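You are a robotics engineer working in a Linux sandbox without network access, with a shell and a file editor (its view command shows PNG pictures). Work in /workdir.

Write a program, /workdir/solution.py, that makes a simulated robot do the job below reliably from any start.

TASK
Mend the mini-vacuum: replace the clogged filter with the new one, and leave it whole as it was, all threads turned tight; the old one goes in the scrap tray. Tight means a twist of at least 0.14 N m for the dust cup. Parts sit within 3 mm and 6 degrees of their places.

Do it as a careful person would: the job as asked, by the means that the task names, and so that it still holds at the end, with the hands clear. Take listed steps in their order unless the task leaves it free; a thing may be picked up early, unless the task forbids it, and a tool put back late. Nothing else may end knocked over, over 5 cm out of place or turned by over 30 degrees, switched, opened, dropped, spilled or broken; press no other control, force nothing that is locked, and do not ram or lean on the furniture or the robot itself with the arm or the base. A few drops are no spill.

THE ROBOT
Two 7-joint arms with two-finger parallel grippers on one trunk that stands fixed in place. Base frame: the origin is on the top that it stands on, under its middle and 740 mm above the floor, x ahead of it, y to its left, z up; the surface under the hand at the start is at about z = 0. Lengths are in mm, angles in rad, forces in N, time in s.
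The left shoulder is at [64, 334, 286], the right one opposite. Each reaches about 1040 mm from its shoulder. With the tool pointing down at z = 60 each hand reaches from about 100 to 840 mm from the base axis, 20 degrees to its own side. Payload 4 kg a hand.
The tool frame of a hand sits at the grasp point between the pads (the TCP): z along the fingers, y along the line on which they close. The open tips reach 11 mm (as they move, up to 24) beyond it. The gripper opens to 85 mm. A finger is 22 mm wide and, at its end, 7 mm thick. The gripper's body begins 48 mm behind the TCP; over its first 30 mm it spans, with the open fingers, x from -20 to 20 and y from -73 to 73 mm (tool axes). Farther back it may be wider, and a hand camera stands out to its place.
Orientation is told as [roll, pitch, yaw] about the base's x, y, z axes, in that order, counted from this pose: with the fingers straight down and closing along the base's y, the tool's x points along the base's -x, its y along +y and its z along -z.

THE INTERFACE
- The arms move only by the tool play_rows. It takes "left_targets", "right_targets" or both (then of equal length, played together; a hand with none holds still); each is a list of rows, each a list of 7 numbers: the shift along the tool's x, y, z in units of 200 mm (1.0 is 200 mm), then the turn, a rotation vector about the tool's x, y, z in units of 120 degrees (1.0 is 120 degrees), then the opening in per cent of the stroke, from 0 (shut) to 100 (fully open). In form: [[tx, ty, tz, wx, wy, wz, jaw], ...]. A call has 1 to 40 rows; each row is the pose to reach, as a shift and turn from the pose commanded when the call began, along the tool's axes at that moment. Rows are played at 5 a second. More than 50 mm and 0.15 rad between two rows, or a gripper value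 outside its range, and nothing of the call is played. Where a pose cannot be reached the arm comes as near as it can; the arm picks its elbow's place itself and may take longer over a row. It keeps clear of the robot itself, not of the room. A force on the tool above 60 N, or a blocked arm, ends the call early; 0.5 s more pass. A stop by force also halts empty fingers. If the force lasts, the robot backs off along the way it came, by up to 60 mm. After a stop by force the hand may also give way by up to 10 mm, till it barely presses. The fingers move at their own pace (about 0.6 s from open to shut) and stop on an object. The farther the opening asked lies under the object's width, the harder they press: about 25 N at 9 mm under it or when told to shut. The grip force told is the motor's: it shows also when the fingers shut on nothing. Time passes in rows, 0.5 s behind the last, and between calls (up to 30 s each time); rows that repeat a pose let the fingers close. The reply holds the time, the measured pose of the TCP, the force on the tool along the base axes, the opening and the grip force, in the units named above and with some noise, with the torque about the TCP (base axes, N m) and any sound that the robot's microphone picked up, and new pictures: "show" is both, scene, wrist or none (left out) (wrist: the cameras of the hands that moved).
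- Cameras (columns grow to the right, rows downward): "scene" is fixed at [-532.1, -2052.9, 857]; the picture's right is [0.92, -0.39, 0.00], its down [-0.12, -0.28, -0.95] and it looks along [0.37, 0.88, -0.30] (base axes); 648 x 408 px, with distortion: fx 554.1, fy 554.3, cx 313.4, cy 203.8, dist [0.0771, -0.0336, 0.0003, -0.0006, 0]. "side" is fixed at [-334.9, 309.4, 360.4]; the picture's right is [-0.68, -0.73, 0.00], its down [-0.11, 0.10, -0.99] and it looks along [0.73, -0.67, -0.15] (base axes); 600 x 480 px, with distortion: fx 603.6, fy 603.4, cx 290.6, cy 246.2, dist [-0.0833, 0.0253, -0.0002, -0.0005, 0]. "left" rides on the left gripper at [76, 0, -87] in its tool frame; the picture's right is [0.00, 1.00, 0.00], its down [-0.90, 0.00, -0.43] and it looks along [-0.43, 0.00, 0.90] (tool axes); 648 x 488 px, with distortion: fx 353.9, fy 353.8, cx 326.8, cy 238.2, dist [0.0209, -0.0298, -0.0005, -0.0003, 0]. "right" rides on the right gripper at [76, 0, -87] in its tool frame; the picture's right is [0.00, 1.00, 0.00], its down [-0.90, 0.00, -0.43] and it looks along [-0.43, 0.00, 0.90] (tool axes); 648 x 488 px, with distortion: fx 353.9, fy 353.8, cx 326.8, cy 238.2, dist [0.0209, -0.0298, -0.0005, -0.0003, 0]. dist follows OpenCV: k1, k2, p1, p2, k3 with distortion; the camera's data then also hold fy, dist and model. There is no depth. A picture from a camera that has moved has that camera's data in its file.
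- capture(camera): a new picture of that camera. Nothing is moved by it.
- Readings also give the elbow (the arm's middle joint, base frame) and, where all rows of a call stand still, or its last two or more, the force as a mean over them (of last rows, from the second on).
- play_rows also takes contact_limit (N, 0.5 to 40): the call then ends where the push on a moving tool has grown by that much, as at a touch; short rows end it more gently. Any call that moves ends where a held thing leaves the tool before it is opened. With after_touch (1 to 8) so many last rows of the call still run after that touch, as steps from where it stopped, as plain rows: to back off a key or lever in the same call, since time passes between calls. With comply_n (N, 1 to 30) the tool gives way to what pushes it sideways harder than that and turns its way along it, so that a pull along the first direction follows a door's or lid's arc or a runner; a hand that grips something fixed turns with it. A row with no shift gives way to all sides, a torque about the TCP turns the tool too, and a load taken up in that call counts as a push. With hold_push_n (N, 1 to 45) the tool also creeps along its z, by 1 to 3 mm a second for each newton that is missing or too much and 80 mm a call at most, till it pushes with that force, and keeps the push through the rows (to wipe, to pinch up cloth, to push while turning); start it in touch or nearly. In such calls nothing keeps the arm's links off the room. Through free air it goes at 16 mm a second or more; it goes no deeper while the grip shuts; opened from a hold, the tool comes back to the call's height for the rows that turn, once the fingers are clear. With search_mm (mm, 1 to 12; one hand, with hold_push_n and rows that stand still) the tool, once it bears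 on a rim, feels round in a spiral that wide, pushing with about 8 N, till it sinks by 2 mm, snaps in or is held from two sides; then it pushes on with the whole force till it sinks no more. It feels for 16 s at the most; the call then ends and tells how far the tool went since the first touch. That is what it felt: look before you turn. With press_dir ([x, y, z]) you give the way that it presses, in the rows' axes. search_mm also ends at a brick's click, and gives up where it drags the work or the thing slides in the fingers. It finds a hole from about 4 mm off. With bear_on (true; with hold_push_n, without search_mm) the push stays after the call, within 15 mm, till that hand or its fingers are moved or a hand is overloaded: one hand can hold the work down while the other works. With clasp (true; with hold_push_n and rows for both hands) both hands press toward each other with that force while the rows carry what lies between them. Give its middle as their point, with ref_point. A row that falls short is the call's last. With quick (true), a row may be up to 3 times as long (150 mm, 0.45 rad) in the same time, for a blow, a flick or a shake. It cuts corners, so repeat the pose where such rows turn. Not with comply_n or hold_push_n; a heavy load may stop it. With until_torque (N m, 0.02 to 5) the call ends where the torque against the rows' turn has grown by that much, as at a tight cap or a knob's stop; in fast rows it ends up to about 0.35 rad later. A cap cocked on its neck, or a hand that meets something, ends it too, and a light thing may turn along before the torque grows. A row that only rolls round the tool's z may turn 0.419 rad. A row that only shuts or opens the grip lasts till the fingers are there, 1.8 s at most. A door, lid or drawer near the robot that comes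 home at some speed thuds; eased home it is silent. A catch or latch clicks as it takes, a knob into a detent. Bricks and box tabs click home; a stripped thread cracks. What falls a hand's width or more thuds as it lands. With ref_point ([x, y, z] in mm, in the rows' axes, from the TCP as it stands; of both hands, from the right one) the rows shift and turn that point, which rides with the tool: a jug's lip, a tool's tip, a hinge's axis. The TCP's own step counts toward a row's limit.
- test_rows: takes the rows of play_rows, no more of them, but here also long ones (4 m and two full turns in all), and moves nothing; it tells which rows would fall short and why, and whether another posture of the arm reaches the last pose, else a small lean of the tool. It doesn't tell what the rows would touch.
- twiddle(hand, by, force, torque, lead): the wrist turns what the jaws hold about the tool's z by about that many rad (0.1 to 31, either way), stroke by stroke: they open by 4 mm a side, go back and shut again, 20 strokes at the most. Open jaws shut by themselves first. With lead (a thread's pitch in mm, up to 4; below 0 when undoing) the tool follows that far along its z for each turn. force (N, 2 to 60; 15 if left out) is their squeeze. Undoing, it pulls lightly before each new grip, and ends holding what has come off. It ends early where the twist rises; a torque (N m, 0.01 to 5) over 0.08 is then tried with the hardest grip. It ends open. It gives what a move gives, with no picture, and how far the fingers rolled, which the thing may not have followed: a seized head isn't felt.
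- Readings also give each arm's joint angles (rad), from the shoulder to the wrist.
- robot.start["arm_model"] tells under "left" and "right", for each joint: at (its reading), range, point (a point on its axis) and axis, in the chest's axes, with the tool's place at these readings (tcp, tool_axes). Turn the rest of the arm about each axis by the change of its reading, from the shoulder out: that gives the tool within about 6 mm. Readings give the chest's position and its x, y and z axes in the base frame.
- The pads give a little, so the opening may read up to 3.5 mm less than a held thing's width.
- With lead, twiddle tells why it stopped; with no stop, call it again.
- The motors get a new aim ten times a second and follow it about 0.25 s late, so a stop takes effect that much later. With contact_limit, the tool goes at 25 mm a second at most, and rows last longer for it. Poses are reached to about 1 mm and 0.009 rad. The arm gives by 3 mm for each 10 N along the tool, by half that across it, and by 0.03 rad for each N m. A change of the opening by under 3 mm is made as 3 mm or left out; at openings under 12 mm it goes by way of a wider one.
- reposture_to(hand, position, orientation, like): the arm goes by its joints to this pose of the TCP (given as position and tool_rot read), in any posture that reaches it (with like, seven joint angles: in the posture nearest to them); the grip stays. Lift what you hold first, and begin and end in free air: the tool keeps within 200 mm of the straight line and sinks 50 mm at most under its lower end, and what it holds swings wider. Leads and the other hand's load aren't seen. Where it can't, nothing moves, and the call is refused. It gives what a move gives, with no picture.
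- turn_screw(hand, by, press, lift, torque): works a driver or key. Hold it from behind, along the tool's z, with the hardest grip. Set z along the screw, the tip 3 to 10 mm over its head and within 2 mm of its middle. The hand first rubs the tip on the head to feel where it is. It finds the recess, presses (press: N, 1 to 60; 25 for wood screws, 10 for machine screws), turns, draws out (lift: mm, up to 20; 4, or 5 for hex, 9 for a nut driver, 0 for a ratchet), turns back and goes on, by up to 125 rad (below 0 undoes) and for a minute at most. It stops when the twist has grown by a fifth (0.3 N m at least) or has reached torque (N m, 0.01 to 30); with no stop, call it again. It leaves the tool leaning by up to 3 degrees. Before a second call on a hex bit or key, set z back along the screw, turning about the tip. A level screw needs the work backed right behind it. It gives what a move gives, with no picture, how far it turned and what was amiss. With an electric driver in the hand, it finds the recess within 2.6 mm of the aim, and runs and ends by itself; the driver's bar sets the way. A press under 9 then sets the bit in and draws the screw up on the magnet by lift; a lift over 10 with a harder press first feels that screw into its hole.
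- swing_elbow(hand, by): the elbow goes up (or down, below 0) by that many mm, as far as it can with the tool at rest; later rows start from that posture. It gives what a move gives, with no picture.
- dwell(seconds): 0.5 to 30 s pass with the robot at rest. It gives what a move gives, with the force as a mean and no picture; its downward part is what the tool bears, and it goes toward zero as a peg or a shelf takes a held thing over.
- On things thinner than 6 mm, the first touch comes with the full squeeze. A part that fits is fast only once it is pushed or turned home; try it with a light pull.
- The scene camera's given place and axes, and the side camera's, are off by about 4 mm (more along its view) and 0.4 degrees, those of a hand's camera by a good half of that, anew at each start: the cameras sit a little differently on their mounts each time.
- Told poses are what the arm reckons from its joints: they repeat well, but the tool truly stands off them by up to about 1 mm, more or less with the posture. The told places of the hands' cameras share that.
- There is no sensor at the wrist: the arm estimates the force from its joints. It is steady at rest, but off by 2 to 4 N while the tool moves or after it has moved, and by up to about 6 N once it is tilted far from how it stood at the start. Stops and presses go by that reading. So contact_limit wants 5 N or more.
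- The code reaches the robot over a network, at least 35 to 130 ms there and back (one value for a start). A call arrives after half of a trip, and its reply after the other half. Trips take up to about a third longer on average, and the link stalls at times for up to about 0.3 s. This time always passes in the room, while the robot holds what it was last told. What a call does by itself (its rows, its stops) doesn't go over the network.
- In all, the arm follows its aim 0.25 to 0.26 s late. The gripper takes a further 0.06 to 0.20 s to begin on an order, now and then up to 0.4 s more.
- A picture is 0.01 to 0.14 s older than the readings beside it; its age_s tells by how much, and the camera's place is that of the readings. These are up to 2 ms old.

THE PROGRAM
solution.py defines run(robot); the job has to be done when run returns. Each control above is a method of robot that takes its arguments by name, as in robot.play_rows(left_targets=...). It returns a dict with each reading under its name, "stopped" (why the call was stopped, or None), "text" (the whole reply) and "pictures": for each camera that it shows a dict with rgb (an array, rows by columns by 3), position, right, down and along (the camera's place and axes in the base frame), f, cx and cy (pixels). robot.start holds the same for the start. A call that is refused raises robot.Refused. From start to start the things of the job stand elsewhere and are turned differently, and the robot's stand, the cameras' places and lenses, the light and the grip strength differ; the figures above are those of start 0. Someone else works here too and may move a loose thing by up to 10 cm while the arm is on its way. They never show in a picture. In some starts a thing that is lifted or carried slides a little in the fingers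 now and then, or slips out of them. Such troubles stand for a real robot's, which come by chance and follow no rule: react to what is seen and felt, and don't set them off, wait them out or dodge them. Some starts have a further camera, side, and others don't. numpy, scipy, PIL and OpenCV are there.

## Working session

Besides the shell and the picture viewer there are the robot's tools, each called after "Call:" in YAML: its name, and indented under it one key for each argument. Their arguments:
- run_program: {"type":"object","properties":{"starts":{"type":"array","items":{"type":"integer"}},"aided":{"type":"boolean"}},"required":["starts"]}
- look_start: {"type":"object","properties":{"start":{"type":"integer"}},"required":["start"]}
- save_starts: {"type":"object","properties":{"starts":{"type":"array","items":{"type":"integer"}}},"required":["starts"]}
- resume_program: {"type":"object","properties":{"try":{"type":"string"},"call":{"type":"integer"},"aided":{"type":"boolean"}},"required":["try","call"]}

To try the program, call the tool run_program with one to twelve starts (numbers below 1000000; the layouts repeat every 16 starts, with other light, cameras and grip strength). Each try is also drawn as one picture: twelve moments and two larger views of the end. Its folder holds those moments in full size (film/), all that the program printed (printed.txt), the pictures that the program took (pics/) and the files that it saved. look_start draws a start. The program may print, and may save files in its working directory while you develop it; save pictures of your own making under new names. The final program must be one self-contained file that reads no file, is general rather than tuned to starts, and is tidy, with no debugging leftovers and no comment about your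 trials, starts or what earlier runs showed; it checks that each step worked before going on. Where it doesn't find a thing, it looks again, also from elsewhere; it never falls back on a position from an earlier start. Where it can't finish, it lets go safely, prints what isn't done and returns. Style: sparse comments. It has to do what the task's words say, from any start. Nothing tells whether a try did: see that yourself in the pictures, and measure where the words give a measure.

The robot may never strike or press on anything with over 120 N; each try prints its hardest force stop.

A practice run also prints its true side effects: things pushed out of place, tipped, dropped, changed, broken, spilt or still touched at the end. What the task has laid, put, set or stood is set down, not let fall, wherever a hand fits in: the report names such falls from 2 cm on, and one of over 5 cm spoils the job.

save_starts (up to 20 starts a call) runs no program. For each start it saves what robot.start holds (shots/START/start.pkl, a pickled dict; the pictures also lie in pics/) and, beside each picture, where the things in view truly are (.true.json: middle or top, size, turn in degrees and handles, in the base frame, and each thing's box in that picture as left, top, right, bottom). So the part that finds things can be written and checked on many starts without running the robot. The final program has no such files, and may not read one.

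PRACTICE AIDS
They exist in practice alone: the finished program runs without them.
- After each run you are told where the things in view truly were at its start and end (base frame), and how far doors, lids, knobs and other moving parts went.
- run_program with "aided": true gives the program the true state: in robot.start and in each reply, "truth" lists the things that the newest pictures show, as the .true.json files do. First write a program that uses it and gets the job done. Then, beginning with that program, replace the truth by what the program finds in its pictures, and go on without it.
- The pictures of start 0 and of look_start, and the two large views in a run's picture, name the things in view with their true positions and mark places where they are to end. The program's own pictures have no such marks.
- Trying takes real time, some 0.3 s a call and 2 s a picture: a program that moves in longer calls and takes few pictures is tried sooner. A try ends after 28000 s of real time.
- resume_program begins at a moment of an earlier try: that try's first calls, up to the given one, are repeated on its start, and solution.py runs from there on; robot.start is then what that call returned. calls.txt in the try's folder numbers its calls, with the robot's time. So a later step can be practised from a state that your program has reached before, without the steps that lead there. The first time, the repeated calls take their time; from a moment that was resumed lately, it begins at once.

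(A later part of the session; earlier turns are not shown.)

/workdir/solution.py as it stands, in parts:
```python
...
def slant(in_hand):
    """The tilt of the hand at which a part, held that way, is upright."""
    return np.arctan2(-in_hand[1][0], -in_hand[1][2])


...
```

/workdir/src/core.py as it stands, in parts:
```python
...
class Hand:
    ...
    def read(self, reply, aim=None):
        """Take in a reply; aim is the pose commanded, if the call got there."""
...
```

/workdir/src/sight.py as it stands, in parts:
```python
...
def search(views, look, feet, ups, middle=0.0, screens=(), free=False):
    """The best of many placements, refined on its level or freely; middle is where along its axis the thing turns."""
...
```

Call:
run_program:
  starts: [0,9,118,2,7,4,5,11]
  aided: true

```text
start 0: the program ran to its end; ended at 520 s after 327 calls; force stops 0; side effects: none; picture: runs/034_start0/film.png
truly, at the start (base frame, mm): vacuum motor unit middle [230.0, -200.0, 69.0], turned -90.0 degrees; new filter middle [144.0, -363.0, 30.0], turned -21.0 degrees; dust cup middle [230.0, -200.0, 168.0], turned -90.0 degrees; crevice nozzle middle [230.0, -200.0, 227.0], turned -90.0 degrees; scrap top [274.0, -344.0, 4.0], turned -104.0 degrees; light switch rocker middle [685.0, -650.0, 453.0], turned to 7.0 degrees (shut -7.0, open 7.0); mophead leaflet middle [339.0, -660.0, 133.0], turned -90.0 degrees; green spray head middle [385.0, 9.0, 56.0], turned -90.0 degrees; blue spray head middle [310.0, 9.0, 56.0], turned -90.0 degrees; scrap tray middle [274.0, -344.0, 15.0], turned -104.0 degrees; yellow spray head middle [235.0, 9.0, 56.0], turned -90.0 degrees; vacuum leaflet middle [563.0, -239.0, 133.0], turned -90.0 degrees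; peg board middle [310.0, 5.0, 26.0], turned -90.0 degrees; swivel post middle [120.0, -450.0, 28.0], turned 0.0 degrees
truly, at the end (base frame, mm): vacuum motor unit middle [230.0, -200.0, 69.0], turned -90.0 degrees; new filter middle [144.0, -363.0, 30.0], turned -21.0 degrees; foam sleeve middle [231.0, -200.0, 140.0], turned 171.0 degrees; mesh shroud middle [352.0, -118.0, 30.0], turned -42.0 degrees; dust cup middle [368.0, -244.0, 50.0], turned -62.0 degrees; crevice nozzle middle [368.0, -244.0, 109.0], turned -62.0 degrees; clogged filter middle [231.0, -201.0, 140.0], turned -91.0 degrees; scrap top [274.0, -344.0, 4.0], turned -104.0 degrees; yellow spray head middle [235.0, 9.0, 56.0], turned -90.0 degrees; scrap tray middle [274.0, -344.0, 15.0], turned -104.0 degrees; blue spray head middle [310.0, 9.0, 56.0], turned -90.0 degrees; dosing cup middle [155.0, -5.0, 28.0], turned -90.0 degrees; green spray head middle [385.0, 9.0, 56.0], turned -90.0 degrees; peg board middle [310.0, 5.0, 26.0], turned -90.0 degrees; swivel post middle [120.0, -450.0, 28.0], turned 0.0 degrees; green screw collar middle [155.0, 70.0, 18.0], turned -90.0 degrees
truly, parts that move: light switch rocker turns from -7 (shut) to 7 (open) degrees: 7 at the start, 7 to 7 on the way, 7 at the end
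calls 327 sim 520 real 718 cpu 34  Not +++++++

start 9: the program ran to its end; ended at 210 s after 121 calls; force stops 0; side effects: sv foam is still touched; picture: runs/034_start9/film.png
truly, at the start (base frame, mm): vacuum motor unit middle [230.0, -200.0, 69.0], turned -90.0 degrees; new filter middle [309.0, -181.0, 30.0], turned -3.0 degrees; dust cup middle [230.0, -200.0, 168.0], turned -90.0 degrees; crevice nozzle middle [230.0, -200.0, 227.0], turned -90.0 degrees; scrap top [278.0, -350.0, 4.0], turned -124.0 degrees; light switch rocker middle [685.0, -650.0, 453.0], turned to 7.0 degrees (shut -7.0, open 7.0); mophead leaflet middle [339.0, -660.0, 133.0], turned -90.0 degrees; green spray head middle [385.0, 9.0, 56.0], turned -90.0 degrees; blue spray head middle [310.0, 9.0, 56.0], turned -90.0 degrees; yellow spray head middle [235.0, 9.0, 56.0], turned -90.0 degrees; scrap tray middle [278.0, -350.0, 15.0], turned -124.0 degrees; vacuum leaflet middle [546.0, -221.0, 133.0], turned -91.0 degrees; peg board middle [310.0, 5.0, 26.0], turned -90.0 degrees
truly, at the end (base frame, mm): vacuum motor unit middle [229.0, -199.0, 69.0], turned -91.0 degrees; new filter middle [309.0, -181.0, 30.0], turned -3.0 degrees; foam sleeve middle [85.0, -104.0, 108.0], turned 84.0 degrees; mesh shroud middle [156.0, -102.0, 30.0], turned -42.0 degrees; dust cup middle [380.0, -285.0, 50.0], turned -15.0 degrees; crevice nozzle middle [380.0, -285.0, 109.0], turned -15.0 degrees; clogged filter middle [82.0, -106.0, 61.0], turned 70.0 degrees; scrap top [278.0, -350.0, 4.0], turned -124.0 degrees; dosing cup middle [155.0, -5.0, 28.0], turned -90.0 degrees; yellow spray head middle [235.0, 9.0, 56.0], turned -90.0 degrees; green screw collar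 middle [155.0, 70.0, 18.0], turned -90.0 degrees; blue spray head middle [310.0, 9.0, 56.0], turned -90.0 degrees; peg board middle [310.0, 5.0, 26.0], turned -90.0 degrees; yellow screw collar middle [155.0, 140.0, 18.0], turned -90.0 degrees; green spray head middle [385.0, 9.0, 56.0], turned -90.0 degrees; scrap tray middle [278.0, -350.0, 15.0], turned -124.0 degrees
truly, parts that move: light switch rocker turns from -7 (shut) to 7 (open) degrees: 7 at the start, 7 to 7 on the way, 7 at the end
calls 121 sim 210 real 382 cpu 13 Trouble('there is no clear way for the right hand') the foam sleeve does not go home. | something is in the way of the foam sleeve. | something is in the way of the foam sleeve. | something is in the way of the foam sleeve. | something is in the way of the foam sleeve. | Not -

start 118: the program ran to its end; ended at 517 s after 311 calls; force stops 0; side effects: none; picture: runs/034_start118/film.png
truly, at the start (base frame, mm): vacuum motor unit middle [330.0, -200.0, 69.0], turned -90.0 degrees; new filter middle [188.0, -392.0, 30.0], turned 53.0 degrees; dust cup middle [330.0, -200.0, 168.0], turned -90.0 degrees; crevice nozzle middle [330.0, -200.0, 227.0], turned -90.0 degrees; scrap top [330.0, -357.0, 4.0], turned -95.0 degrees; blue spray head middle [410.0, 9.0, 56.0], turned -90.0 degrees; yellow spray head middle [335.0, 9.0, 56.0], turned -90.0 degrees; green spray head middle [485.0, 9.0, 56.0], turned -90.0 degrees; scrap tray middle [330.0, -357.0, 15.0], turned -95.0 degrees; swivel post middle [220.0, -450.0, 28.0], turned 0.0 degrees; mophead leaflet middle [439.0, -660.0, 133.0], turned -90.0 degrees; dosing cup middle [255.0, -5.0, 28.0], turned -90.0 degrees; peg board middle [410.0, 5.0,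 26.0], turned -90.0 degrees
truly, at the end (base frame, mm): vacuum motor unit middle [330.0, -200.0, 69.0], turned -90.0 degrees; new filter middle [188.0, -392.0, 30.0], turned 53.0 degrees; foam sleeve middle [331.0, -199.0, 140.0], turned 106.0 degrees; mesh shroud middle [466.0, -146.0, 30.0], turned -77.0 degrees; dust cup middle [203.0, -114.0, 50.0], turned 48.0 degrees; crevice nozzle middle [203.0, -114.0, 109.0], turned 48.0 degrees; clogged filter middle [330.0, -200.0, 140.0], turned -93.0 degrees; scrap top [330.0, -357.0, 4.0], turned -95.0 degrees; yellow spray head middle [335.0, 9.0, 56.0], turned -90.0 degrees; scrap tray middle [330.0, -357.0, 15.0], turned -95.0 degrees; blue spray head middle [410.0, 9.0, 56.0], turned -90.0 degrees; dosing cup middle [255.0, -5.0, 28.0], turned -90.0 degrees; green spray head middle [485.0, 9.0, 56.0], turned -90.0 degrees; peg board middle [410.0, 5.0, 26.0], turned -90.0 degrees; vacuum leaflet middle [650.0, -215.0, 133.0], turned -86.0 degrees; swivel post middle [220.0, -450.0, 28.0], turned 0.0 degrees
calls 311 sim 517 real 724 cpu 44  Not ++++++

start 2: the program ran to its end; ended at 528 s after 340 calls; force stops 0; side effects: none; picture: runs/034_start2/film.png
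truly, at the start (base frame, mm): vacuum motor unit middle [230.0, -200.0, 69.0], turned -90.0 degrees; new filter middle [188.0, -133.0, 30.0], turned 31.0 degrees; dust cup middle [230.0, -200.0, 168.0], turned -90.0 degrees; crevice nozzle middle [230.0, -200.0, 227.0], turned -90.0 degrees; scrap top [229.0, -348.0, 4.0], turned -94.0 degrees; mophead leaflet middle [339.0, -660.0, 133.0], turned -90.0 degrees; green spray head middle [385.0, 9.0, 56.0], turned -90.0 degrees; blue spray head middle [310.0, 9.0, 56.0], turned -90.0 degrees; light switch rocker middle [685.0, -650.0, 453.0], turned to 7.0 degrees (shut -7.0, open 7.0); yellow spray head middle [235.0, 9.0, 56.0], turned -90.0 degrees; vacuum leaflet middle [560.0, -231.0, 133.0], turned -90.0 degrees; peg board middle [310.0, 5.0, 26.0], turned -90.0 degrees; scrap tray middle [229.0, -348.0, 15.0], turned -94.0 degrees; swivel post middle [120.0, -450.0, 28.0], turned 0.0 degrees
truly, at the end (base frame, mm): vacuum motor unit middle [230.0, -200.0, 69.0], turned -90.0 degrees; new filter middle [188.0, -133.0, 30.0], turned 31.0 degrees; foam sleeve middle [231.0, -200.0, 140.0], turned -129.0 degrees; mesh shroud middle [366.0, -145.0, 30.0], turned -88.0 degrees; dust cup middle [353.0, -341.0, 50.0], turned 6.0 degrees; crevice nozzle middle [353.0, -341.0, 109.0], turned 6.0 degrees; clogged filter middle [231.0, -200.0, 140.0], turned -90.0 degrees; scrap top [229.0, -348.0, 4.0], turned -94.0 degrees; yellow spray head middle [235.0, 9.0, 56.0], turned -90.0 degrees; scrap tray middle [229.0, -348.0, 15.0], turned -94.0 degrees; blue spray head middle [310.0, 9.0, 56.0], turned -90.0 degrees; dosing cup middle [155.0, -5.0, 28.0], turned -90.0 degrees; green spray head middle [385.0,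 9.0, 56.0], turned -90.0 degrees; peg board middle [310.0, 5.0, 26.0], turned -90.0 degrees; swivel post middle [120.0, -450.0, 28.0], turned 0.0 degrees; green screw collar middle [155.0, 70.0, 18.0], turned -90.0 degrees
truly, parts that move: light switch rocker turns from -7 (shut) to 7 (open) degrees: 7 at the start, 7 to 7 on the way, 7 at the end
calls 340 sim 528 real 767 cpu 43  the foam sleeve does not go home. | the foam sleeve slipped out of the fingers. | Not +-+++++

start 7: the program ran to its end; ended at 476 s after 304 calls; force stops 0; side effects: none; picture: runs/034_start7/film.png
truly, at the start (base frame, mm): vacuum motor unit middle [280.0, -300.0, 69.0], turned -90.0 degrees; new filter middle [140.0, -341.0, 30.0], turned -48.0 degrees; dust cup middle [280.0, -300.0, 168.0], turned -90.0 degrees; crevice nozzle middle [280.0, -300.0, 227.0], turned -90.0 degrees; scrap top [269.0, -428.0, 4.0], turned 15.0 degrees; scrap tray middle [269.0, -428.0, 15.0], turned 15.0 degrees; blue spray head middle [360.0, -91.0, 56.0], turned -90.0 degrees; green spray head middle [435.0, -91.0, 56.0], turned -90.0 degrees; yellow spray head middle [285.0, -91.0, 56.0], turned -90.0 degrees; vacuum leaflet middle [610.0, -313.0, 133.0], turned -90.0 degrees; swivel post middle [170.0, -550.0, 28.0], turned 0.0 degrees; mophead leaflet middle [389.0, -760.0, 133.0], turned -90.0 degrees; peg board middle [360.0, -95.0, 26.0], turned -90.0 degrees; dosing cup middle [205.0, -105.0, 28.0], turned -90.0 degrees; cloth gripper middle [90.0, -550.0, 8.0], turned -90.0 degrees; green screw collar middle [205.0, -30.0, 18.0], turned -90.0 degrees
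truly, at the end (base frame, mm): vacuum motor unit middle [279.0, -299.0, 69.0], turned -90.0 degrees; new filter middle [140.0, -341.0, 30.0], turned -48.0 degrees; foam sleeve middle [279.0, -298.0, 140.0], turned -23.0 degrees; mesh shroud middle [416.0, -246.0, 30.0], turned -60.0 degrees; dust cup middle [416.0, -415.0, 50.0], turned -9.0 degrees; crevice nozzle middle [416.0, -415.0, 109.0], turned -9.0 degrees; clogged filter middle [280.0, -299.0, 140.0], turned -90.0 degrees; scrap top [269.0, -428.0, 4.0], turned 15.0 degrees; scrap tray middle [269.0, -428.0, 15.0], turned 15.0 degrees; yellow spray head middle [285.0, -91.0, 56.0], turned -90.0 degrees; blue spray head middle [360.0, -91.0, 56.0], turned -90.0 degrees; dosing cup middle [205.0, -105.0, 28.0], turned -90.0 degrees; green spray head middle [435.0, -91.0, 56.0], turned -90.0 degrees; peg board middle [360.0, -95.0, 26.0], turned -90.0 degrees; swivel post middle [170.0, -550.0, 28.0], turned 0.0 degrees; green screw collar middle [205.0, -30.0, 18.0], turned -90.0 degrees
calls 304 sim 476 real 679 cpu 35  Not ++++++

start 4: the program ran to its end; ended at 498 s after 306 calls; force stops 0; side effects: none; picture: runs/034_start4/film.png
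truly, at the start (base frame, mm): vacuum motor unit middle [280.0, -200.0, 69.0], turned -90.0 degrees; new filter middle [184.0, -147.0, 30.0], turned 19.0 degrees; dust cup middle [280.0, -200.0, 168.0], turned -90.0 degrees; crevice nozzle middle [280.0, -200.0, 227.0], turned -90.0 degrees; scrap top [229.0, -332.0, 4.0], turned -114.0 degrees; mophead leaflet middle [389.0, -660.0, 133.0], turned -90.0 degrees; light switch rocker middle [735.0, -650.0, 453.0], turned to 7.0 degrees (shut -7.0, open 7.0); blue spray head middle [360.0, 9.0, 56.0], turned -90.0 degrees; green spray head middle [435.0, 9.0, 56.0], turned -90.0 degrees; yellow spray head middle [285.0, 9.0, 56.0], turned -90.0 degrees; peg board middle [360.0, 5.0, 26.0], turned -90.0 degrees; vacuum leaflet middle [585.0, -197.0, 133.0], turned -93.0 degrees
truly, at the end (base frame, mm): vacuum motor unit middle [279.0, -200.0, 69.0], turned -91.0 degrees; new filter middle [184.0, -147.0, 30.0], turned 19.0 degrees; foam sleeve middle [279.0, -198.0, 140.0], turned -105.0 degrees; mesh shroud middle [416.0, -146.0, 30.0], turned -85.0 degrees; dust cup middle [401.0, -342.0, 50.0], turned 15.0 degrees; crevice nozzle middle [401.0, -342.0, 109.0], turned 15.0 degrees; clogged filter middle [279.0, -199.0, 140.0], turned -90.0 degrees; scrap top [229.0, -332.0, 4.0], turned -114.0 degrees; yellow spray head middle [285.0, 9.0, 56.0], turned -90.0 degrees; scrap tray middle [229.0, -332.0, 15.0], turned -114.0 degrees; blue spray head middle [360.0, 9.0, 56.0], turned -90.0 degrees; dosing cup middle [205.0, -5.0, 28.0], turned -90.0 degrees; green spray head middle [435.0, 9.0, 56.0], turned -90.0 degrees; peg board middle [360.0, 5.0, 26.0], turned -90.0 degrees; vacuum leaflet middle [585.0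, -197.0, 133.0], turned -93.0 degrees; swivel post middle [170.0, -450.0, 28.0], turned 0.0 degrees
truly, parts that move: light switch rocker turns from -7 (shut) to 7 (open) degrees: 7 at the start, 7 to 7 on the way, 7 at the end
calls 306 sim 498 real 715 cpu 40  Not ++++++

start 5: the program ran to its end; ended at 510 s after 332 calls; force stops 0; side effects: none; picture: runs/034_start5/film.png
truly, at the start (base frame, mm): vacuum motor unit middle [280.0, -200.0, 69.0], turned -90.0 degrees; new filter middle [165.0, -236.0, 30.0], turned -57.0 degrees; dust cup middle [280.0, -200.0, 168.0], turned -90.0 degrees; crevice nozzle middle [280.0, -200.0, 227.0], turned -90.0 degrees; scrap top [377.0, -364.0, 4.0], turned -87.0 degrees; green spray head middle [435.0, 9.0, 56.0], turned -90.0 degrees; mophead leaflet middle [389.0, -660.0, 133.0], turned -90.0 degrees; blue spray head middle [360.0, 9.0, 56.0], turned -90.0 degrees; yellow spray head middle [285.0, 9.0, 56.0], turned -90.0 degrees; peg board middle [360.0, 5.0, 26.0], turned -90.0 degrees; vacuum leaflet middle [599.0, -290.0, 133.0], turned -90.0 degrees; scrap tray middle [377.0, -364.0, 15.0], turned -87.0 degrees; swivel post middle [170.0, -450.0, 28.0], turned 0.0 degrees
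truly, at the end (base frame, mm): vacuum motor unit middle [280.0, -200.0, 69.0], turned -90.0 degrees; new filter middle [165.0, -236.0, 30.0], turned -57.0 degrees; foam sleeve middle [280.0, -198.0, 140.0], turned -165.0 degrees; mesh shroud middle [402.0, -118.0, 30.0], turned -36.0 degrees; dust cup middle [416.0, -244.0, 50.0], turned -57.0 degrees; crevice nozzle middle [416.0, -244.0, 109.0], turned -57.0 degrees; clogged filter middle [280.0, -199.0, 140.0], turned -90.0 degrees; scrap top [377.0, -364.0, 4.0], turned -87.0 degrees; yellow spray head middle [285.0, 9.0, 56.0], turned -90.0 degrees; blue spray head middle [360.0, 9.0, 56.0], turned -90.0 degrees; dosing cup middle [205.0, -5.0, 28.0], turned -90.0 degrees; scrap tray middle [377.0, -364.0, 15.0], turned -87.0 degrees; green spray head middle [435.0, 9.0, 56.0], turned -90.0 degrees; peg board middle [360.0, 5.0, 26.0], turned -90.0 degrees; swivel post middle [170.0, -450.0, 28.0], turned 0.0 degrees; green screw collar middle [205.0, 70.0, 18.0], turned -90.0 degrees
calls 332 sim 510 real 738 cpu 43  the foam sleeve slipped out of the fingers. | Not ++++++

start 11: the program ran to its end; ended at 530 s after 334 calls; force stops 0; side effects: none; picture: runs/034_start11/film.png
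truly, at the start (base frame, mm): vacuum motor unit middle [330.0, -250.0, 69.0], turned -90.0 degrees; new filter middle [172.0, -246.0, 30.0], turned 139.0 degrees; dust cup middle [330.0, -250.0, 168.0], turned -90.0 degrees; crevice nozzle middle [330.0, -250.0, 227.0], turned -90.0 degrees; scrap top [283.0, -381.0, 4.0], turned -100.0 degrees; mophead leaflet middle [439.0, -710.0, 133.0], turned -90.0 degrees; blue spray head middle [410.0, -41.0, 56.0], turned -90.0 degrees; yellow spray head middle [335.0, -41.0, 56.0], turned -90.0 degrees; scrap tray middle [283.0, -381.0, 15.0], turned -100.0 degrees; swivel post middle [220.0, -500.0, 28.0], turned 0.0 degrees; green spray head middle [485.0, -41.0, 56.0], turned -90.0 degrees; vacuum leaflet middle [641.0, -251.0, 133.0], turned -93.0 degrees; dosing cup middle [255.0, -55.0, 28.0], turned -90.0 degrees; peg board middle [410.0, -45.0, 26.0], turned -90.0 degrees; cloth gripper middle [140.0, -500.0, 8.0], turned -90.0 degrees; light switch rocker middle [785.0, -700.0, 453.0], turned to 7.0 degrees (shut -7.0, open 7.0)
truly, at the end (base frame, mm): vacuum motor unit middle [330.0, -250.0, 69.0], turned -90.0 degrees; new filter middle [172.0, -246.0, 30.0], turned 139.0 degrees; foam sleeve middle [330.0, -249.0, 140.0], turned -87.0 degrees; mesh shroud middle [467.0, -196.0, 30.0], turned -72.0 degrees; dust cup middle [451.0, -364.0, 50.0], turned -21.0 degrees; crevice nozzle middle [451.0, -364.0, 109.0], turned -21.0 degrees; clogged filter middle [330.0, -250.0, 140.0], turned -90.0 degrees; scrap top [283.0, -381.0, 4.0], turned -100.0 degrees; yellow spray head middle [335.0, -41.0, 56.0], turned -90.0 degrees; scrap tray middle [283.0, -381.0, 15.0], turned -100.0 degrees; blue spray head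 middle [410.0, -41.0, 56.0], turned -90.0 degrees; dosing cup middle [255.0, -55.0, 28.0], turned -90.0 degrees; green spray head middle [485.0, -41.0, 56.0], turned -90.0 degrees; peg board middle [410.0, -45.0, 26.0], turned -90.0 degrees; vacuum leaflet middle [641.0, -251.0, 133.0], turned -93.0 degrees; swivel post middle [220.0, -500.0, 28.0], turned 0.0 degrees
truly, parts that move: light switch rocker turns from -7 (shut) to 7 (open) degrees: 7 at the start, 7 to 7 on the way, 7 at the end
calls 334 sim 530 real 755 cpu 47  the foam sleeve slipped out of the fingers. | Not ++++++
```

```bash
cd /workdir; show(){ cut -c1-185 runs/$1/log.txt | grep -B$3 -A$4 -m1 "$2"; echo; }; show 034_start9 "does not go home" 11 14;  show 034_start2 "does not go home" 11 8
```

```text
104 PIC#25 watch_held<fit_on foam sleeve [206, -222, 226] y-79 t1
   held foam sleeve 0.98 0.98 in[-0.8 -0.3 38.9] slant-0.5 hand at[204.7 -221.8 202.6] err[-1.2 0.2 -1.4] t1
   locate clogged filter 0.70 stand at[228.9 -199.3 110.0] err[-0.1 -0.3 0.0] t0
   seat 0.70 228.9 -199.3 0.0 0.0
   OFFSET 1.2 0.2 1.0 yaw 3.87
105 t184 R  slip_over<off p[246.6 -184.5 217.5] r[-0.00 -0.44 -2.41] F[-1.1 0.8 1.4] o32.4 ff1.2 q7 -0.0
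106 t188 R  slip_over<off p[230.2 -200.1 203.0] r[-0.00 0.01 -2.41] F[0.0 1.9 3.4] o32.4 ff2.3 q7 0.1 stopped in row 20 (right hand): the held thing left the tool
107 t190 R  slip_over<off p[230.6 -198.6 194.9] r[-0.00 0.01 -2.41] F[-0.2 1.5 3.7] o33.2 ff2.9 q7 0.1
108 PIC#26 watch_held<slip_over foam sleeve [232, -198, 187] y-77 t10
   held foam sleeve 0.31 0.94 in[-2.8 0.0 30.7] slant-11.1 hand at[228.5 -200.2 164.2] ax[0.14 0.12 0.98] err[-0.3 0.4 -1.1] t10
   insert foam sleeve False off -1.4 -1.1 46.2
Trying again: the foam sleeve does not go home.
109 t192 R  rise<recover p[229.7 -199.0 241.8] r[-0.00 0.01 -2.41] F[0.0 2.2 -0.4] o33.2 ff3.1 q7 0.1
111 t195 R  travel<go_above p[377.2 -119.8 115.3] r[-0.00 0.19 -2.51] F[-0.2 2.9 2.0] o33.2 ff2.6 q7 -0.0
112 PIC#27 watch_held<put foam sleeve [380, -118, 107] y-84 t1; clogged filter [384, -115, 61] y-98 t11
   held foam sleeve 0.87 0.87 in[-2.8 0.0 30.8] slant-10.7 hand at[379.6 -117.9 84.5] err[-0.4 -0.0 -0.5] t1
Trying again: something is in the way of the foam sleeve.
114 t199 R  travel<go_above p[282.7 -105.9 115.4] r[0.00 0.18 -1.26] F[0.2 1.8 1.5] o32.8 ff2.8 q7 1.3
115 PIC#28 watch_held<put foam sleeve [281, -103, 107] y-12 t1; clogged filter [280, -99, 61] y-26 t10
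   held foam sleeve 0.91 0.91 in[-2.3 -0.0 30.4] slant-10.6 hand at[281.6 -102.8 85.0] err[0.6 0.2 0.1] t1
Trying again: something is in the way of the foam sleeve.
117 t203 R  travel<go_above p[363.6 -175.5 114.4] r[0.00 0.18 -2.52] F[-0.8 2.1 1.2] o33.2 ff2.6 q7 0.1
118 PIC#29 watch_held<put foam sleeve [366, -174, 107] y-84 t1; clogged filter [370, -171, 60] y-98 t9
   held foam sleeve 0.91 0.91 in[-2.9 0.1 30.8] slant-10.7 hand at[365.8 -173.8 83.6] err[-0.0 0.1 -1.4] t1
Trying again: something is in the way of the foam sleeve.
120 t210 R  travel<go_above p[88.2 -103.0 115.7] r[0.00 0.19 0.42] F[0.1 1.4 1.3] o33.2 ff3.4 q7 2.1

142 PIC#36 watch_held<fit_on foam sleeve [205, -222, 226] y-82 t0
   held foam sleeve 1.03 1.04 in[-1.3 -0.1 38.7] slant-0.8 hand at[204.9 -222.8 203.0] err[0.1 -0.8 -1.0] t0
   locate clogged filter 0.69 stand at[229.9 -199.6 110.0] err[-0.1 -0.6 0.0] t0
   seat 0.69 229.9 -199.6 0.0 0.0
   OFFSET 0.6 1.0 -1.0 yaw 3.87
143 t234 R  slip_over<off p[247.9 -183.3 215.6] r[-0.00 -0.44 -2.41] F[1.8 0.3 0.5] o32.4 ff1.7 q7 -0.2
144 t238 R  slip_over<off p[231.2 -198.5 198.8] r[0.00 0.01 -2.41] F[0.6 0.6 1.4] o32.4 ff0.6 q7 0.2 stopped in row 21 (right hand): the held thing left the tool
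145 t239 R  slip_over<off p[231.6 -198.5 193.2] r[0.00 0.01 -2.41] F[0.4 1.9 3.3] o32.4 ff1.6 q7 0.2
146 PIC#37 watch_held<slip_over foam sleeve [232, -197, 189] y-89 t8
   held foam sleeve 0.32 0.92 in[-1.7 -0.5 26.2] slant-8.9 hand at[230.2 -199.0 167.0] ax[0.11 0.10 0.99] err[0.5 0.1 -0.2] t8
   insert foam sleeve False off -0.2 -0.5 49.0
Trying again: the foam sleeve does not go home.
147 t241 R  rise<recover p[231.0 -198.2 241.7] r[0.00 0.01 -2.41] F[0.5 -0.6 0.6] o32.4 ff1.2 q7 0.3
149 t246 R  travel<go_above p[364.9 -242.1 110.8] r[0.00 0.15 2.10] F[0.3 1.8 1.9] o32.4 ff1.4 q7 -2.0
150 PIC#38 watch_held<put foam sleeve [366, -243, 108] y169 t1
   held foam sleeve 0.95 0.96 in[-2.1 -0.5 25.7] slant-9.9 hand at[366.2 -243.3 85.1] ax[0.01 -0.02 1.00] err[0.4 -0.8 -0.9] t1
151 t250 R  lower<put p[364.6 -242.4 37.6] r[0.00 0.17 2.10] F[0.2 -1.4 1.8] o32.4 ff1.1 q7 -2.4
152 t252 R  lower<put p[364.9 -242.1 25.0] r[-0.00 0.17 2.10] F[1.5 -0.4 3.6] o32.4 ff1.5 q7 -2.4
   lower True off 0.3 0.4 -0.7
153 t253 R  grip<let_go p[364.8 -242.6 23.5] r[-0.00 0.17 2.10] F[0.9 -1.4 -0.2] o53.6 ff0.0 q7 -2.4
```

```bash
cd /workdir; show(){ cut -c1-185 runs/$1/log.txt | grep -B$3 -A$4 -m1 "$2"; echo; }; for k in 2 5 11; do show 034_start$k "slipped out" 7 1;  grep -m1 "find foam" runs/034_start$k/log.txt; done; cat runs/034_*/log.txt | grep -A1 "watch_held<slip_over" | grep held\ foam | awk '{print $4,$5,$8,$9}' | tr '\n' ';'
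```

```text
223 PIC#59 watch_held<lift foam sleeve [229, -199, 225] y-166 t0
   held foam sleeve 0.94 0.95 in[-1.4 -0.1 39.0] slant-0.8 hand at[229.8 -199.8 201.7] ax[0.02 0.00 1.00] err[1.1 -0.7 -1.3] t0
225 t357 R  travel<go_above p[366.9 -229.2 123.9] r[-0.00 0.02 -2.09] F[0.6 1.7 1.2] o35.2 ff25.5 q7 -0.1
226 PIC#60 watch_held<put foam sleeve [366, -229, 108] y-142 t1
   held foam sleeve 0.92 0.92 in[-1.6 -0.2 38.9] slant-1.0 hand at[366.1 -229.9 85.0] err[0.2 -0.9 -1.0] t1
227 t359 R  lower<put p[366.9 -229.6 78.0] r[-0.00 0.01 -2.09] F[-0.8 0.5 0.1] o0.0 ff20.8 q7 -0.2 stopped in row 10 (right hand): the held thing left the tool
   lower None off 0.1 -0.0 39.1
Trying again: the foam sleeve slipped out of the fingers.
228 t361 R  grip<recover p[366.6 -229.6 77.8] r[-0.00 0.02 -2.09] F[-1.0 0.9 0.3] o53.6 ff0.1 q7 -0.2

   find foam sleeve True table at[366.7 -229.4 0.0] err[0.7 -0.4 0.0] t0
140 t232 R  rise<lift p[123.2 -47.6 123.6] r[0.00 0.00 -2.94] F[1.9 -1.2 0.7] o32.8 ff0.6 q7 -1.4
141 PIC#35 watch_held<lift foam sleeve [122, -48, 107] y-115 t0
   held foam sleeve 1.03 1.04 in[-1.1 0.1 39.8] slant-1.0 hand at[122.2 -48.1 83.8] err[0.5 0.1 -1.2] t0
143 t236 R  travel<go_above p[231.9 -159.7 269.8] r[-0.01 0.01 -2.71] F[1.3 -1.1 1.5] o32.4 ff0.0 q7 -0.3 heard: thud stopped in row 13 (right hand): the held thing left the tool
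144 t237 R  travel<go_above p[251.6 -216.9 242.3] r[-0.00 0.01 -2.62] F[-0.1 -2.2 1.2] o32.4 ff0.1 q7 0.0
145 PIC#36 watch_held<fit_on foam sleeve [166, -75, 22] y-129 t0
   held None 0.07 0.09 in[-1.3 -0.2 39.8] slant-1.0 None
Trying again: the foam sleeve slipped out of the fingers.
146 t239 R  grip<recover p[251.5 -216.6 242.6] r[-0.00 0.01 -2.62] F[-1.2 -1.3 1.0] o53.2 ff0.2 q7 0.0

   find foam sleeve True table at[166.1 -76.1 0.0] err[0.1 -1.1 0.0] t0
   locate foam sleeve 0.93 table at[158.9 -97.6 0.0] err[0.9 0.4 0.0] t0
295 t466 R  approach<grasp p[158.4 -98.1 38.2] r[0.00 0.00 -2.94] F[0.7 0.0 0.3] o53.5 ff0.1 q7 -0.8
296 t467 R  grip<grip_lightly p[158.3 -98.1 38.3] r[0.00 0.00 -2.94] F[0.6 -0.1 0.2] o33.6 ff1.9 q7 -0.8
297 t469 R  comes_free<lift p[158.8 -97.8 53.1] r[0.00 0.00 -2.93] F[1.4 2.0 -1.7] o33.6 ff0.1 q7 -0.8
298 t471 R  rise<lift p[158.8 -97.9 123.1] r[0.00 0.00 -2.93] F[2.4 -0.1 -1.9] o32.5 ff0.0 q7 -0.9
299 PIC#79 watch_held<lift foam sleeve [157, -100, 22] y-93 t0
   held None 0.04 0.09 in[0.3 0.3 38.2] slant-0.3 None
Trying again: the foam sleeve slipped out of the fingers.
300 t473 R  grip<recover p[158.8 -97.9 122.9] r[0.00 0.00 -2.93] F[2.5 -0.1 -2.0] o53.2 ff0.0 q7 -0.9

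   find foam sleeve True table at[157.8 -101.1 0.0] err[0.8 -1.1 0.0] t0
0.99 1.00 35.8] slant-0.3;0.72 0.95 34.5] slant-5.0;0.96 0.96 38.7] slant-0.8;0.91 0.91 36.8] slant-0.9;0.69 0.93 35.3] slant-6.0;1.00 1.01 41.2] slant-0.9;1.01 1.01 37.7] slant-0.8;0.35 0.97 52.9] slant-4.3;0.20 0.98 53.9] slant-0.6;0.37 1.00 66.5] slant-3.5;0.90 0.90 41.5] slant-0.6;0.22 0.95 52.6] slant-0.1;0.37 0.96 53.1] slant-3.4;0.91 0.91 40.2] slant-0.5;0.90 0.91 37.8] slant0.9;0.77 0.90 37.2] slant4.6;0.94 0.96 38.1] slant1.5;0.95 0.95 38.7] slant-0.8;0.94 0.94 36.1] slant0.1;0.95 0.95 38.5] slant-0.6;0.32 0.92 26.2] slant-8.9;0.94 0.94 38.9] slant-0.6;0.92 0.93 38.3] slant0.9;0.83 0.96 37.6] slant2.9;0.62 0.99 35.8] slant-7.6;0.96 0.97 38.6] slant-2.7;0.51 0.90 32.8] slant-6.3;0.66 0.87 33.9] slant-5.2;0.95 0.97 37.3] slant1.7;0.90 0.92 34.5] slant1.5;0.53 1.04 43.2] slant-5.7;0.96 0.96 37.3] slant-0.6;0.55 0.95 37.9] slant4.3;0.93 1.00 35.6] slant-2.8;0.96 0.96 40.1] slant-0.3;0.52 0.97 51.4] slant0.8;0.61 1.01 51.7] slant0.7;0.97 1.02 50.9] slant-1.9;0.85 0.88 34.8] slant-1.4;0.81 0.93 37.5] slant2.3;0.33 0.87 30.6] slant6.6;0.91 0.93 37.0] slant1.4;0.88 0.90 40.5] slant1.4;0.85 0.93 35.9] slant-3.2;0.31 0.94 30.7] slant-11.1;
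```

```bash
cd /workdir; python3 - <<'E'
import re,glob
for f in sorted(glob.glob('runs/034_*/log.txt')):
    L=open(f).read().split('\n'); out=[]
    for i,l in enumerate(L):
        if 'grip<grip_lightly' in l:
            o=re.search(r' o([\d.]+) ff([\d.]+)',l); s=f'{o[1]}/{o[2]}'
            for m in L[i+1:i+22]:
                if 'grip<grip_lightly' in m or 'let_go' in m or 'Trying' in m: break
                if 'rise<lift' in m or 'travel' in m or 'slip_over<off' in m:
                    o=re.search(r' o([\d.]+) ff([\d.]+)',m); s+=f' {o[1]}'+('!' if 'left the' in m else '')
                if 'held foam' in m: s+=' z'+re.search(r'in\[\S+ \S+ (\S+)\]',m)[1]
            out.append(s)
    print(f[5:-8]); print('\n'.join('  '+x for x in out))
E
```

```text
034_start0
  32.8/0.9 32.8 z38.0 32.8 z38.3 32.8 33.2 z35.8 35.6
  32.8/1.9 32.8 z37.7 32.8 z38.1 32.8 33.2! 33.2 z34.5 35.6
  33.6/0.7 33.2 z37.8 33.2 z38.8 33.2 33.2 z38.7 34.4
  31.2/14.9
  42.4/0.0
  33.2/0.9 33.6 z37.2 33.2 z37.0 33.2 33.2 z36.8 34.4
  33.2/1.4 32.8 z37.1 33.2 z37.9 33.2 33.2! 33.2 z35.3 35.6
  35.2/7.0 35.2 z40.6 35.2 z41.2 35.2 35.2 z41.2 35.2
  33.2/1.4 33.2 z37.8 33.2 z38.1 33.2 34.4 z37.7 35.2
034_start11
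  31.6/2.3
  42.3/0.0
  33.3/1.4 32.8 z42.5 33.3 z45.9 32.8 33.3 z52.9 34.4
  33.3/1.9 32.8 z41.4 33.3 z46.1 33.3 33.6! 33.6 z53.9 34.4
  33.6/1.6 32.5 z55.8 32.8 z59.1 32.8 32.5 z66.5 31.9
  31.6/1.5
  41.7/0.1
  31.6/1.7
  42.3/0.1
  32.8/1.6 32.8 z40.4 33.3 z41.2 32.8 33.3 z41.5 34.4
  33.3/2.0 33.3 z41.5 33.3 z44.9 33.6 33.3 z52.6 34.4
  33.6/1.9 32.5
  32.8/1.2 32.8 z42.1 33.3 z45.9 32.8 32.8! 32.8 z53.1 34.4
034_start118
  31.2/2.7
  41.9/0.1
  31.2/1.5
  41.9/0.2
  31.2/2.0
  42.4/0.0
  33.3/1.7 33.3 z38.8 32.8 z39.5 32.8 32.8 z40.2 34.4
  33.3/1.5 32.8 z38.7 32.8 z38.5 32.8 32.8! 32.8 z37.8 34.4
  32.8/0.7 32.8 z38.9 32.8 z38.8 32.8 33.3! 32.8 z37.2 34.7
  32.8/1.0 32.8 z38.8 32.8 z38.8 32.8 32.8! z38.1 35.2
  32.8/0.0 33.3 z38.8 33.3 z38.7 33.3 33.3 z38.7 35.2
  32.3/0.9 32.3 z38.6 32.3 z38.6 32.3 32.8 z36.1 35.2
034_start2
  32.8/0.7 32.8 z38.6 32.8 z38.6 32.8 32.8 z38.5 34.4
  32.4/2.0 32.4 z38.7 32.4 z38.7 32.4 32.4! 32.4 z26.2
  32.8/0.8 33.2 z38.9 33.2 z39.2 33.2 32.8 z38.9 34.4
  32.8/1.1 32.8 z39.9 32.8 z39.9 32.8 33.2 z38.3 35.6
  32.8/1.4 32.8 z38.9 32.8 z38.8 32.8 32.8! 32.8 z37.6 34.8
  32.8/1.2 32.8 z38.9 32.8 z39.0 32.8 33.2! 33.6 z35.8 35.6
  33.2/1.9 33.2 z39.1 32.8 z38.9 33.2 33.2 z38.6 34.4! 35.2
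034_start4
  33.2/1.8 33.2 z38.2 32.8 z38.1 32.8 33.2! 33.6 z32.8 35.6
  33.2/1.5 32.8 z37.5 32.8 z37.5 32.8 33.2! 33.6 z33.9 35.2
  32.8/1.4 32.8 z37.6 32.8 z37.6 32.8 32.8 z37.3 35.2
  32.0/1.9 32.0 z37.8 32.0 z37.7 32.0 32.0! 32.0 z34.5 34.4
  33.2/1.7 33.2 z39.0 33.2 z42.0 33.2 33.2 z43.2 34.4
  33.2/1.2 33.2 z37.6 33.2 z37.6 33.2 33.2 z37.3 34.4
034_start5
  33.1/1.6 32.8 z39.6 32.8 z40.5 32.8 33.1! 33.1 z37.9 35.2
  32.8/1.8 32.8 z39.8 32.4! 32.4
  32.8/1.2 32.8 z39.3 32.8 z39.8 32.8 32.8! 32.8 z35.6 34.8
  33.1/1.3 33.1 z39.1 33.1 z39.8 33.1 33.1 z40.1 34.5
  33.1/2.1 33.5 z40.8 33.1 z44.1 32.8 32.8 z51.4 34.5
  33.1/1.2 33.1 z41.1 33.1 z44.4 33.5 33.5 z51.7 34.5
  33.5/1.5 33.5 z41.3 32.8 z45.0 33.1 32.8! 33.1 z50.9 34.5
034_start7
  32.9/1.1 32.9 z37.5 32.9 z37.4 32.9 32.9! 33.1 z34.8 35.5
  33.1/1.2 33.1 z37.5 32.9 z37.3 32.9 32.9! 33.1 z37.5 34.8
  32.9/1.6 32.9 z37.5 32.9 z37.6 32.9 33.1! 33.6 z30.6 35.5
  33.1/1.3 32.9 z37.5 32.9 z37.5 32.9 34.0 z37.0 35.2
  33.1/1.2 33.1 z36.6 33.1 z38.2 33.6 33.1 z40.5 34.4
  32.9/1.7 32.9 z38.3 32.9 z38.5 32.9 33.1 z35.9 35.5
034_start9
  32.4/1.1 32.4 z38.6 32.4 z38.9 32.4 32.4! 33.2 z30.7
```

```bash
cd /workdir
grep -vE "test" runs/031_start13/log.txt | cut -c1-170 | head -24; sed -n '/^def _run/,$p' runs/031_start13/solution.py | tail -28 | head -22
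python3 - <<'E'
import re,glob
for f in sorted(glob.glob('runs/03[34]_*/log.txt'))+sorted(glob.glob('runs/026_*/log.txt')):
    prev=None; out=[]; op=None
    for l in open(f):
        m=re.search(r'grip<(\w+).* p\[\S+ \S+ (\S+)\].* o([\d.]+) ff([\d.]+)',l)
        if m: prev=None; op=float(m[4])
        m=re.search(r'held (\w+ \w+) .*in\[(\S+) \S+ (\S+)\] slant(\S+)',l)
        if m and op>10:
            v=[float(m[i]) for i in (2,3,4)]
            if prev and (abs(v[1]-prev[1])>1.5 or abs(v[2]-prev[2])>2): out.append(f'{m[1]} {v[0]-prev[0]:.0f},{v[1]-prev[1]:.0f},{v[2]-prev[2]:.0f}deg')
            prev=v
    if out: print(f[5:-8],out)
E
```

```text
   jaw 29
2 t241 R  travel p[417.4 -151.5 124.7] r[-0.01 0.00 -1.78] F[1.0 0.2 0.9] o53.2 ff0.1 q7 0.2
3 PIC#0  
   locate foam sleeve 1.22 table at[418.0 -151.7 0.0] err[0.0 0.3 0.0] t0
4 t244 R   p[416.7 -150.8 39.7] r[-0.01 0.00 -1.78] F[0.4 -0.5 1.3] o53.2 ff0.1 q7 0.0
5 t245 R  grip p[417.3 -151.1 40.2] r[-0.00 0.00 -1.78] F[0.6 -0.7 1.2] o30.0 ff2.1 q7 0.0
6 t248 R  rise p[417.3 -151.5 124.6] r[-0.00 0.00 -1.78] F[0.4 -0.3 0.6] o30.0 ff2.3 q7 0.2
7 PIC#1 watch_held foam sleeve [417, -152, 106] y-23 t0
   held foam sleeve 0.88 0.89 in[-0.9 -0.4 40.0] slant-0.7 hand at[416.6 -152.2 84.6] err[-0.3 -0.0 0.6] t0
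9 t252 R  travel p[250.8 -258.8 243.1] r[-0.01 -0.00 -2.82] F[0.9 0.1 0.9] o30.0 ff2.6 q7 -0.5
10 PIC#2 watch_held foam sleeve [250, -259, 225] y-82 t0
   held foam sleeve 0.99 0.99 in[-0.9 -0.4 39.9] slant-1.1 hand at[249.6 -258.5 203.2] ax[0.02 0.00 1.00] err[0.1 0.5 0.2] t0
12 t256 R  travel p[417.3 -150.7 125.1] r[-0.01 -0.00 -1.78] F[-0.1 -0.4 -0.2] o30.0 ff2.2 q7 0.2
13 PIC#3 watch_held foam sleeve [416, -151, 107] y-23 t0
   held foam sleeve 0.97 0.97 in[-1.0 -0.5 39.9] slant-1.0 hand at[416.4 -151.6 85.2] ax[0.01 0.02 1.00] err[0.6 -0.2 0.2] t0
15 t260 R  travel p[251.1 -259.2 243.0] r[-0.00 -0.01 -2.82] F[1.1 0.5 0.0] o30.0 ff2.0 q7 -0.5
16 PIC#4 watch_held foam sleeve [250, -260, 225] y-85 t0
   held foam sleeve 1.02 1.03 in[-0.9 -0.4 39.8] slant-1.1 hand at[249.9 -259.1 203.2] ax[0.03 0.01 1.00] err[0.4 1.0 0.2] t0
18 t264 R  travel p[417.6 -151.4 124.7] r[-0.01 0.00 -1.78] F[0.9 0.1 1.3] o30.0 ff2.0 q7 0.2
19 PIC#5 watch_held foam sleeve [417, -152, 107] y-25 t0
   held foam sleeve 0.94 0.94 in[-0.8 -0.4 39.6] slant-1.1 hand at[416.8 -152.0 85.1] ax[0.01 0.02 1.00] err[0.0 0.4 0.1] t0
21 t268 R  travel p[251.6 -259.4 242.8] r[0.00 -0.01 -2.82] F[-0.2 -0.9 0.8] o30.0 ff2.7 q7 -0.5
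22 PIC#6 watch_held foam sleeve [251, -259, 225] y-85 t1
   held foam sleeve 0.99 0.99 in[-0.8 -0.4 39.6] slant-1.2 hand at[250.5 -259.4 203.2] ax[0.02 0.01 1.00] err[0.1 -0.2 0.2] t1
def _run(robot):
    job = Job(robot); R=job.right; E=job.eyes
    E.white=np.array([145.,147,141]); E.error=np.array([-1.21,3.647,0.019,-0.002,-0.00143,0]); E.mount=(np.array([76.37,0,-86.2]),E.mount[1])
    job.stand=np.array([280.0,-249.9]); job.tray=np.array([412.1,-343,1.61])
    job.settle(job.new,np.array([280.5,-249,110]),UP); S=job.sleeve
    job.settle(S,np.array([418,-152,0]),UP)
    def sync():
        R.aim=R.pose.copy(); R.aim_rotation=R.rotation
    for jaw in (29,25,32.5,0):
      try:
        print('   jaw',jaw); sync()
        job.grasp(S,lambda:(R.unwound(np.r_[S.foot[:2],40,-1.78,0])[None],np.zeros(1))) if 0 else None
        R.jaw=53; p=R.unwound(np.r_[S.foot[:2],40,-1.78,0]); job.travel(R,raised(p,GATE)); job.locate(S,[E.look()]); job.gate=125; p[:2]=S.foot[:2]
        R.move(p,step=8,rest=1); R.grip(jaw); job.held=S; S.place=HAND; job.in_hand=((S.foot-R.pose[:3])@R.rotation*[1,0,1],-UP)
        job.rise(); job.held_look=sleeve_look((1,R.opening/35.1)); job.watch_held(); a=R.aim.copy()
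        b=R.unwound(np.r_[job.stand+30*level(-2.82)[:2],243,-2.82,0])
        for k in range(3):
            job.travel(R,b); job.watch_held(); job.travel(R,a); job.watch_held()
        R.move(raised(a,-70),step=10)
        if jaw!=32.5:
            R.grip(32.5); job.held_look=sleeve_look((1,R.opening/35.1)); job.watch_held()
        q=R.unwound(carrying(np.array([[418.,-152,0]]),np.array([-1.78]),job.in_hand))[0]
033_start2 ['dust cup -0,2,0deg']
033_start7 ['dust cup 0,-3,-0deg']
034_start118 ['dust cup -6,0,-5deg', 'foam sleeve -1,-2,-0deg', 'foam sleeve -0,-2,-1deg']
034_start5 ['foam sleeve 0,-4,-0deg']
026_start0 ['dust cup -8,0,-7deg', 'mesh shroud -4,9,-4deg', 'mesh shroud 2,-1,6deg', 'mesh shroud 2,-1,5deg', 'mesh shroud -5,9,-5deg', 'mesh shroud 2,-1,5deg', 'mesh shroud 1,-1,5deg']
026_start13 ['dust cup 2,5,1deg']
```

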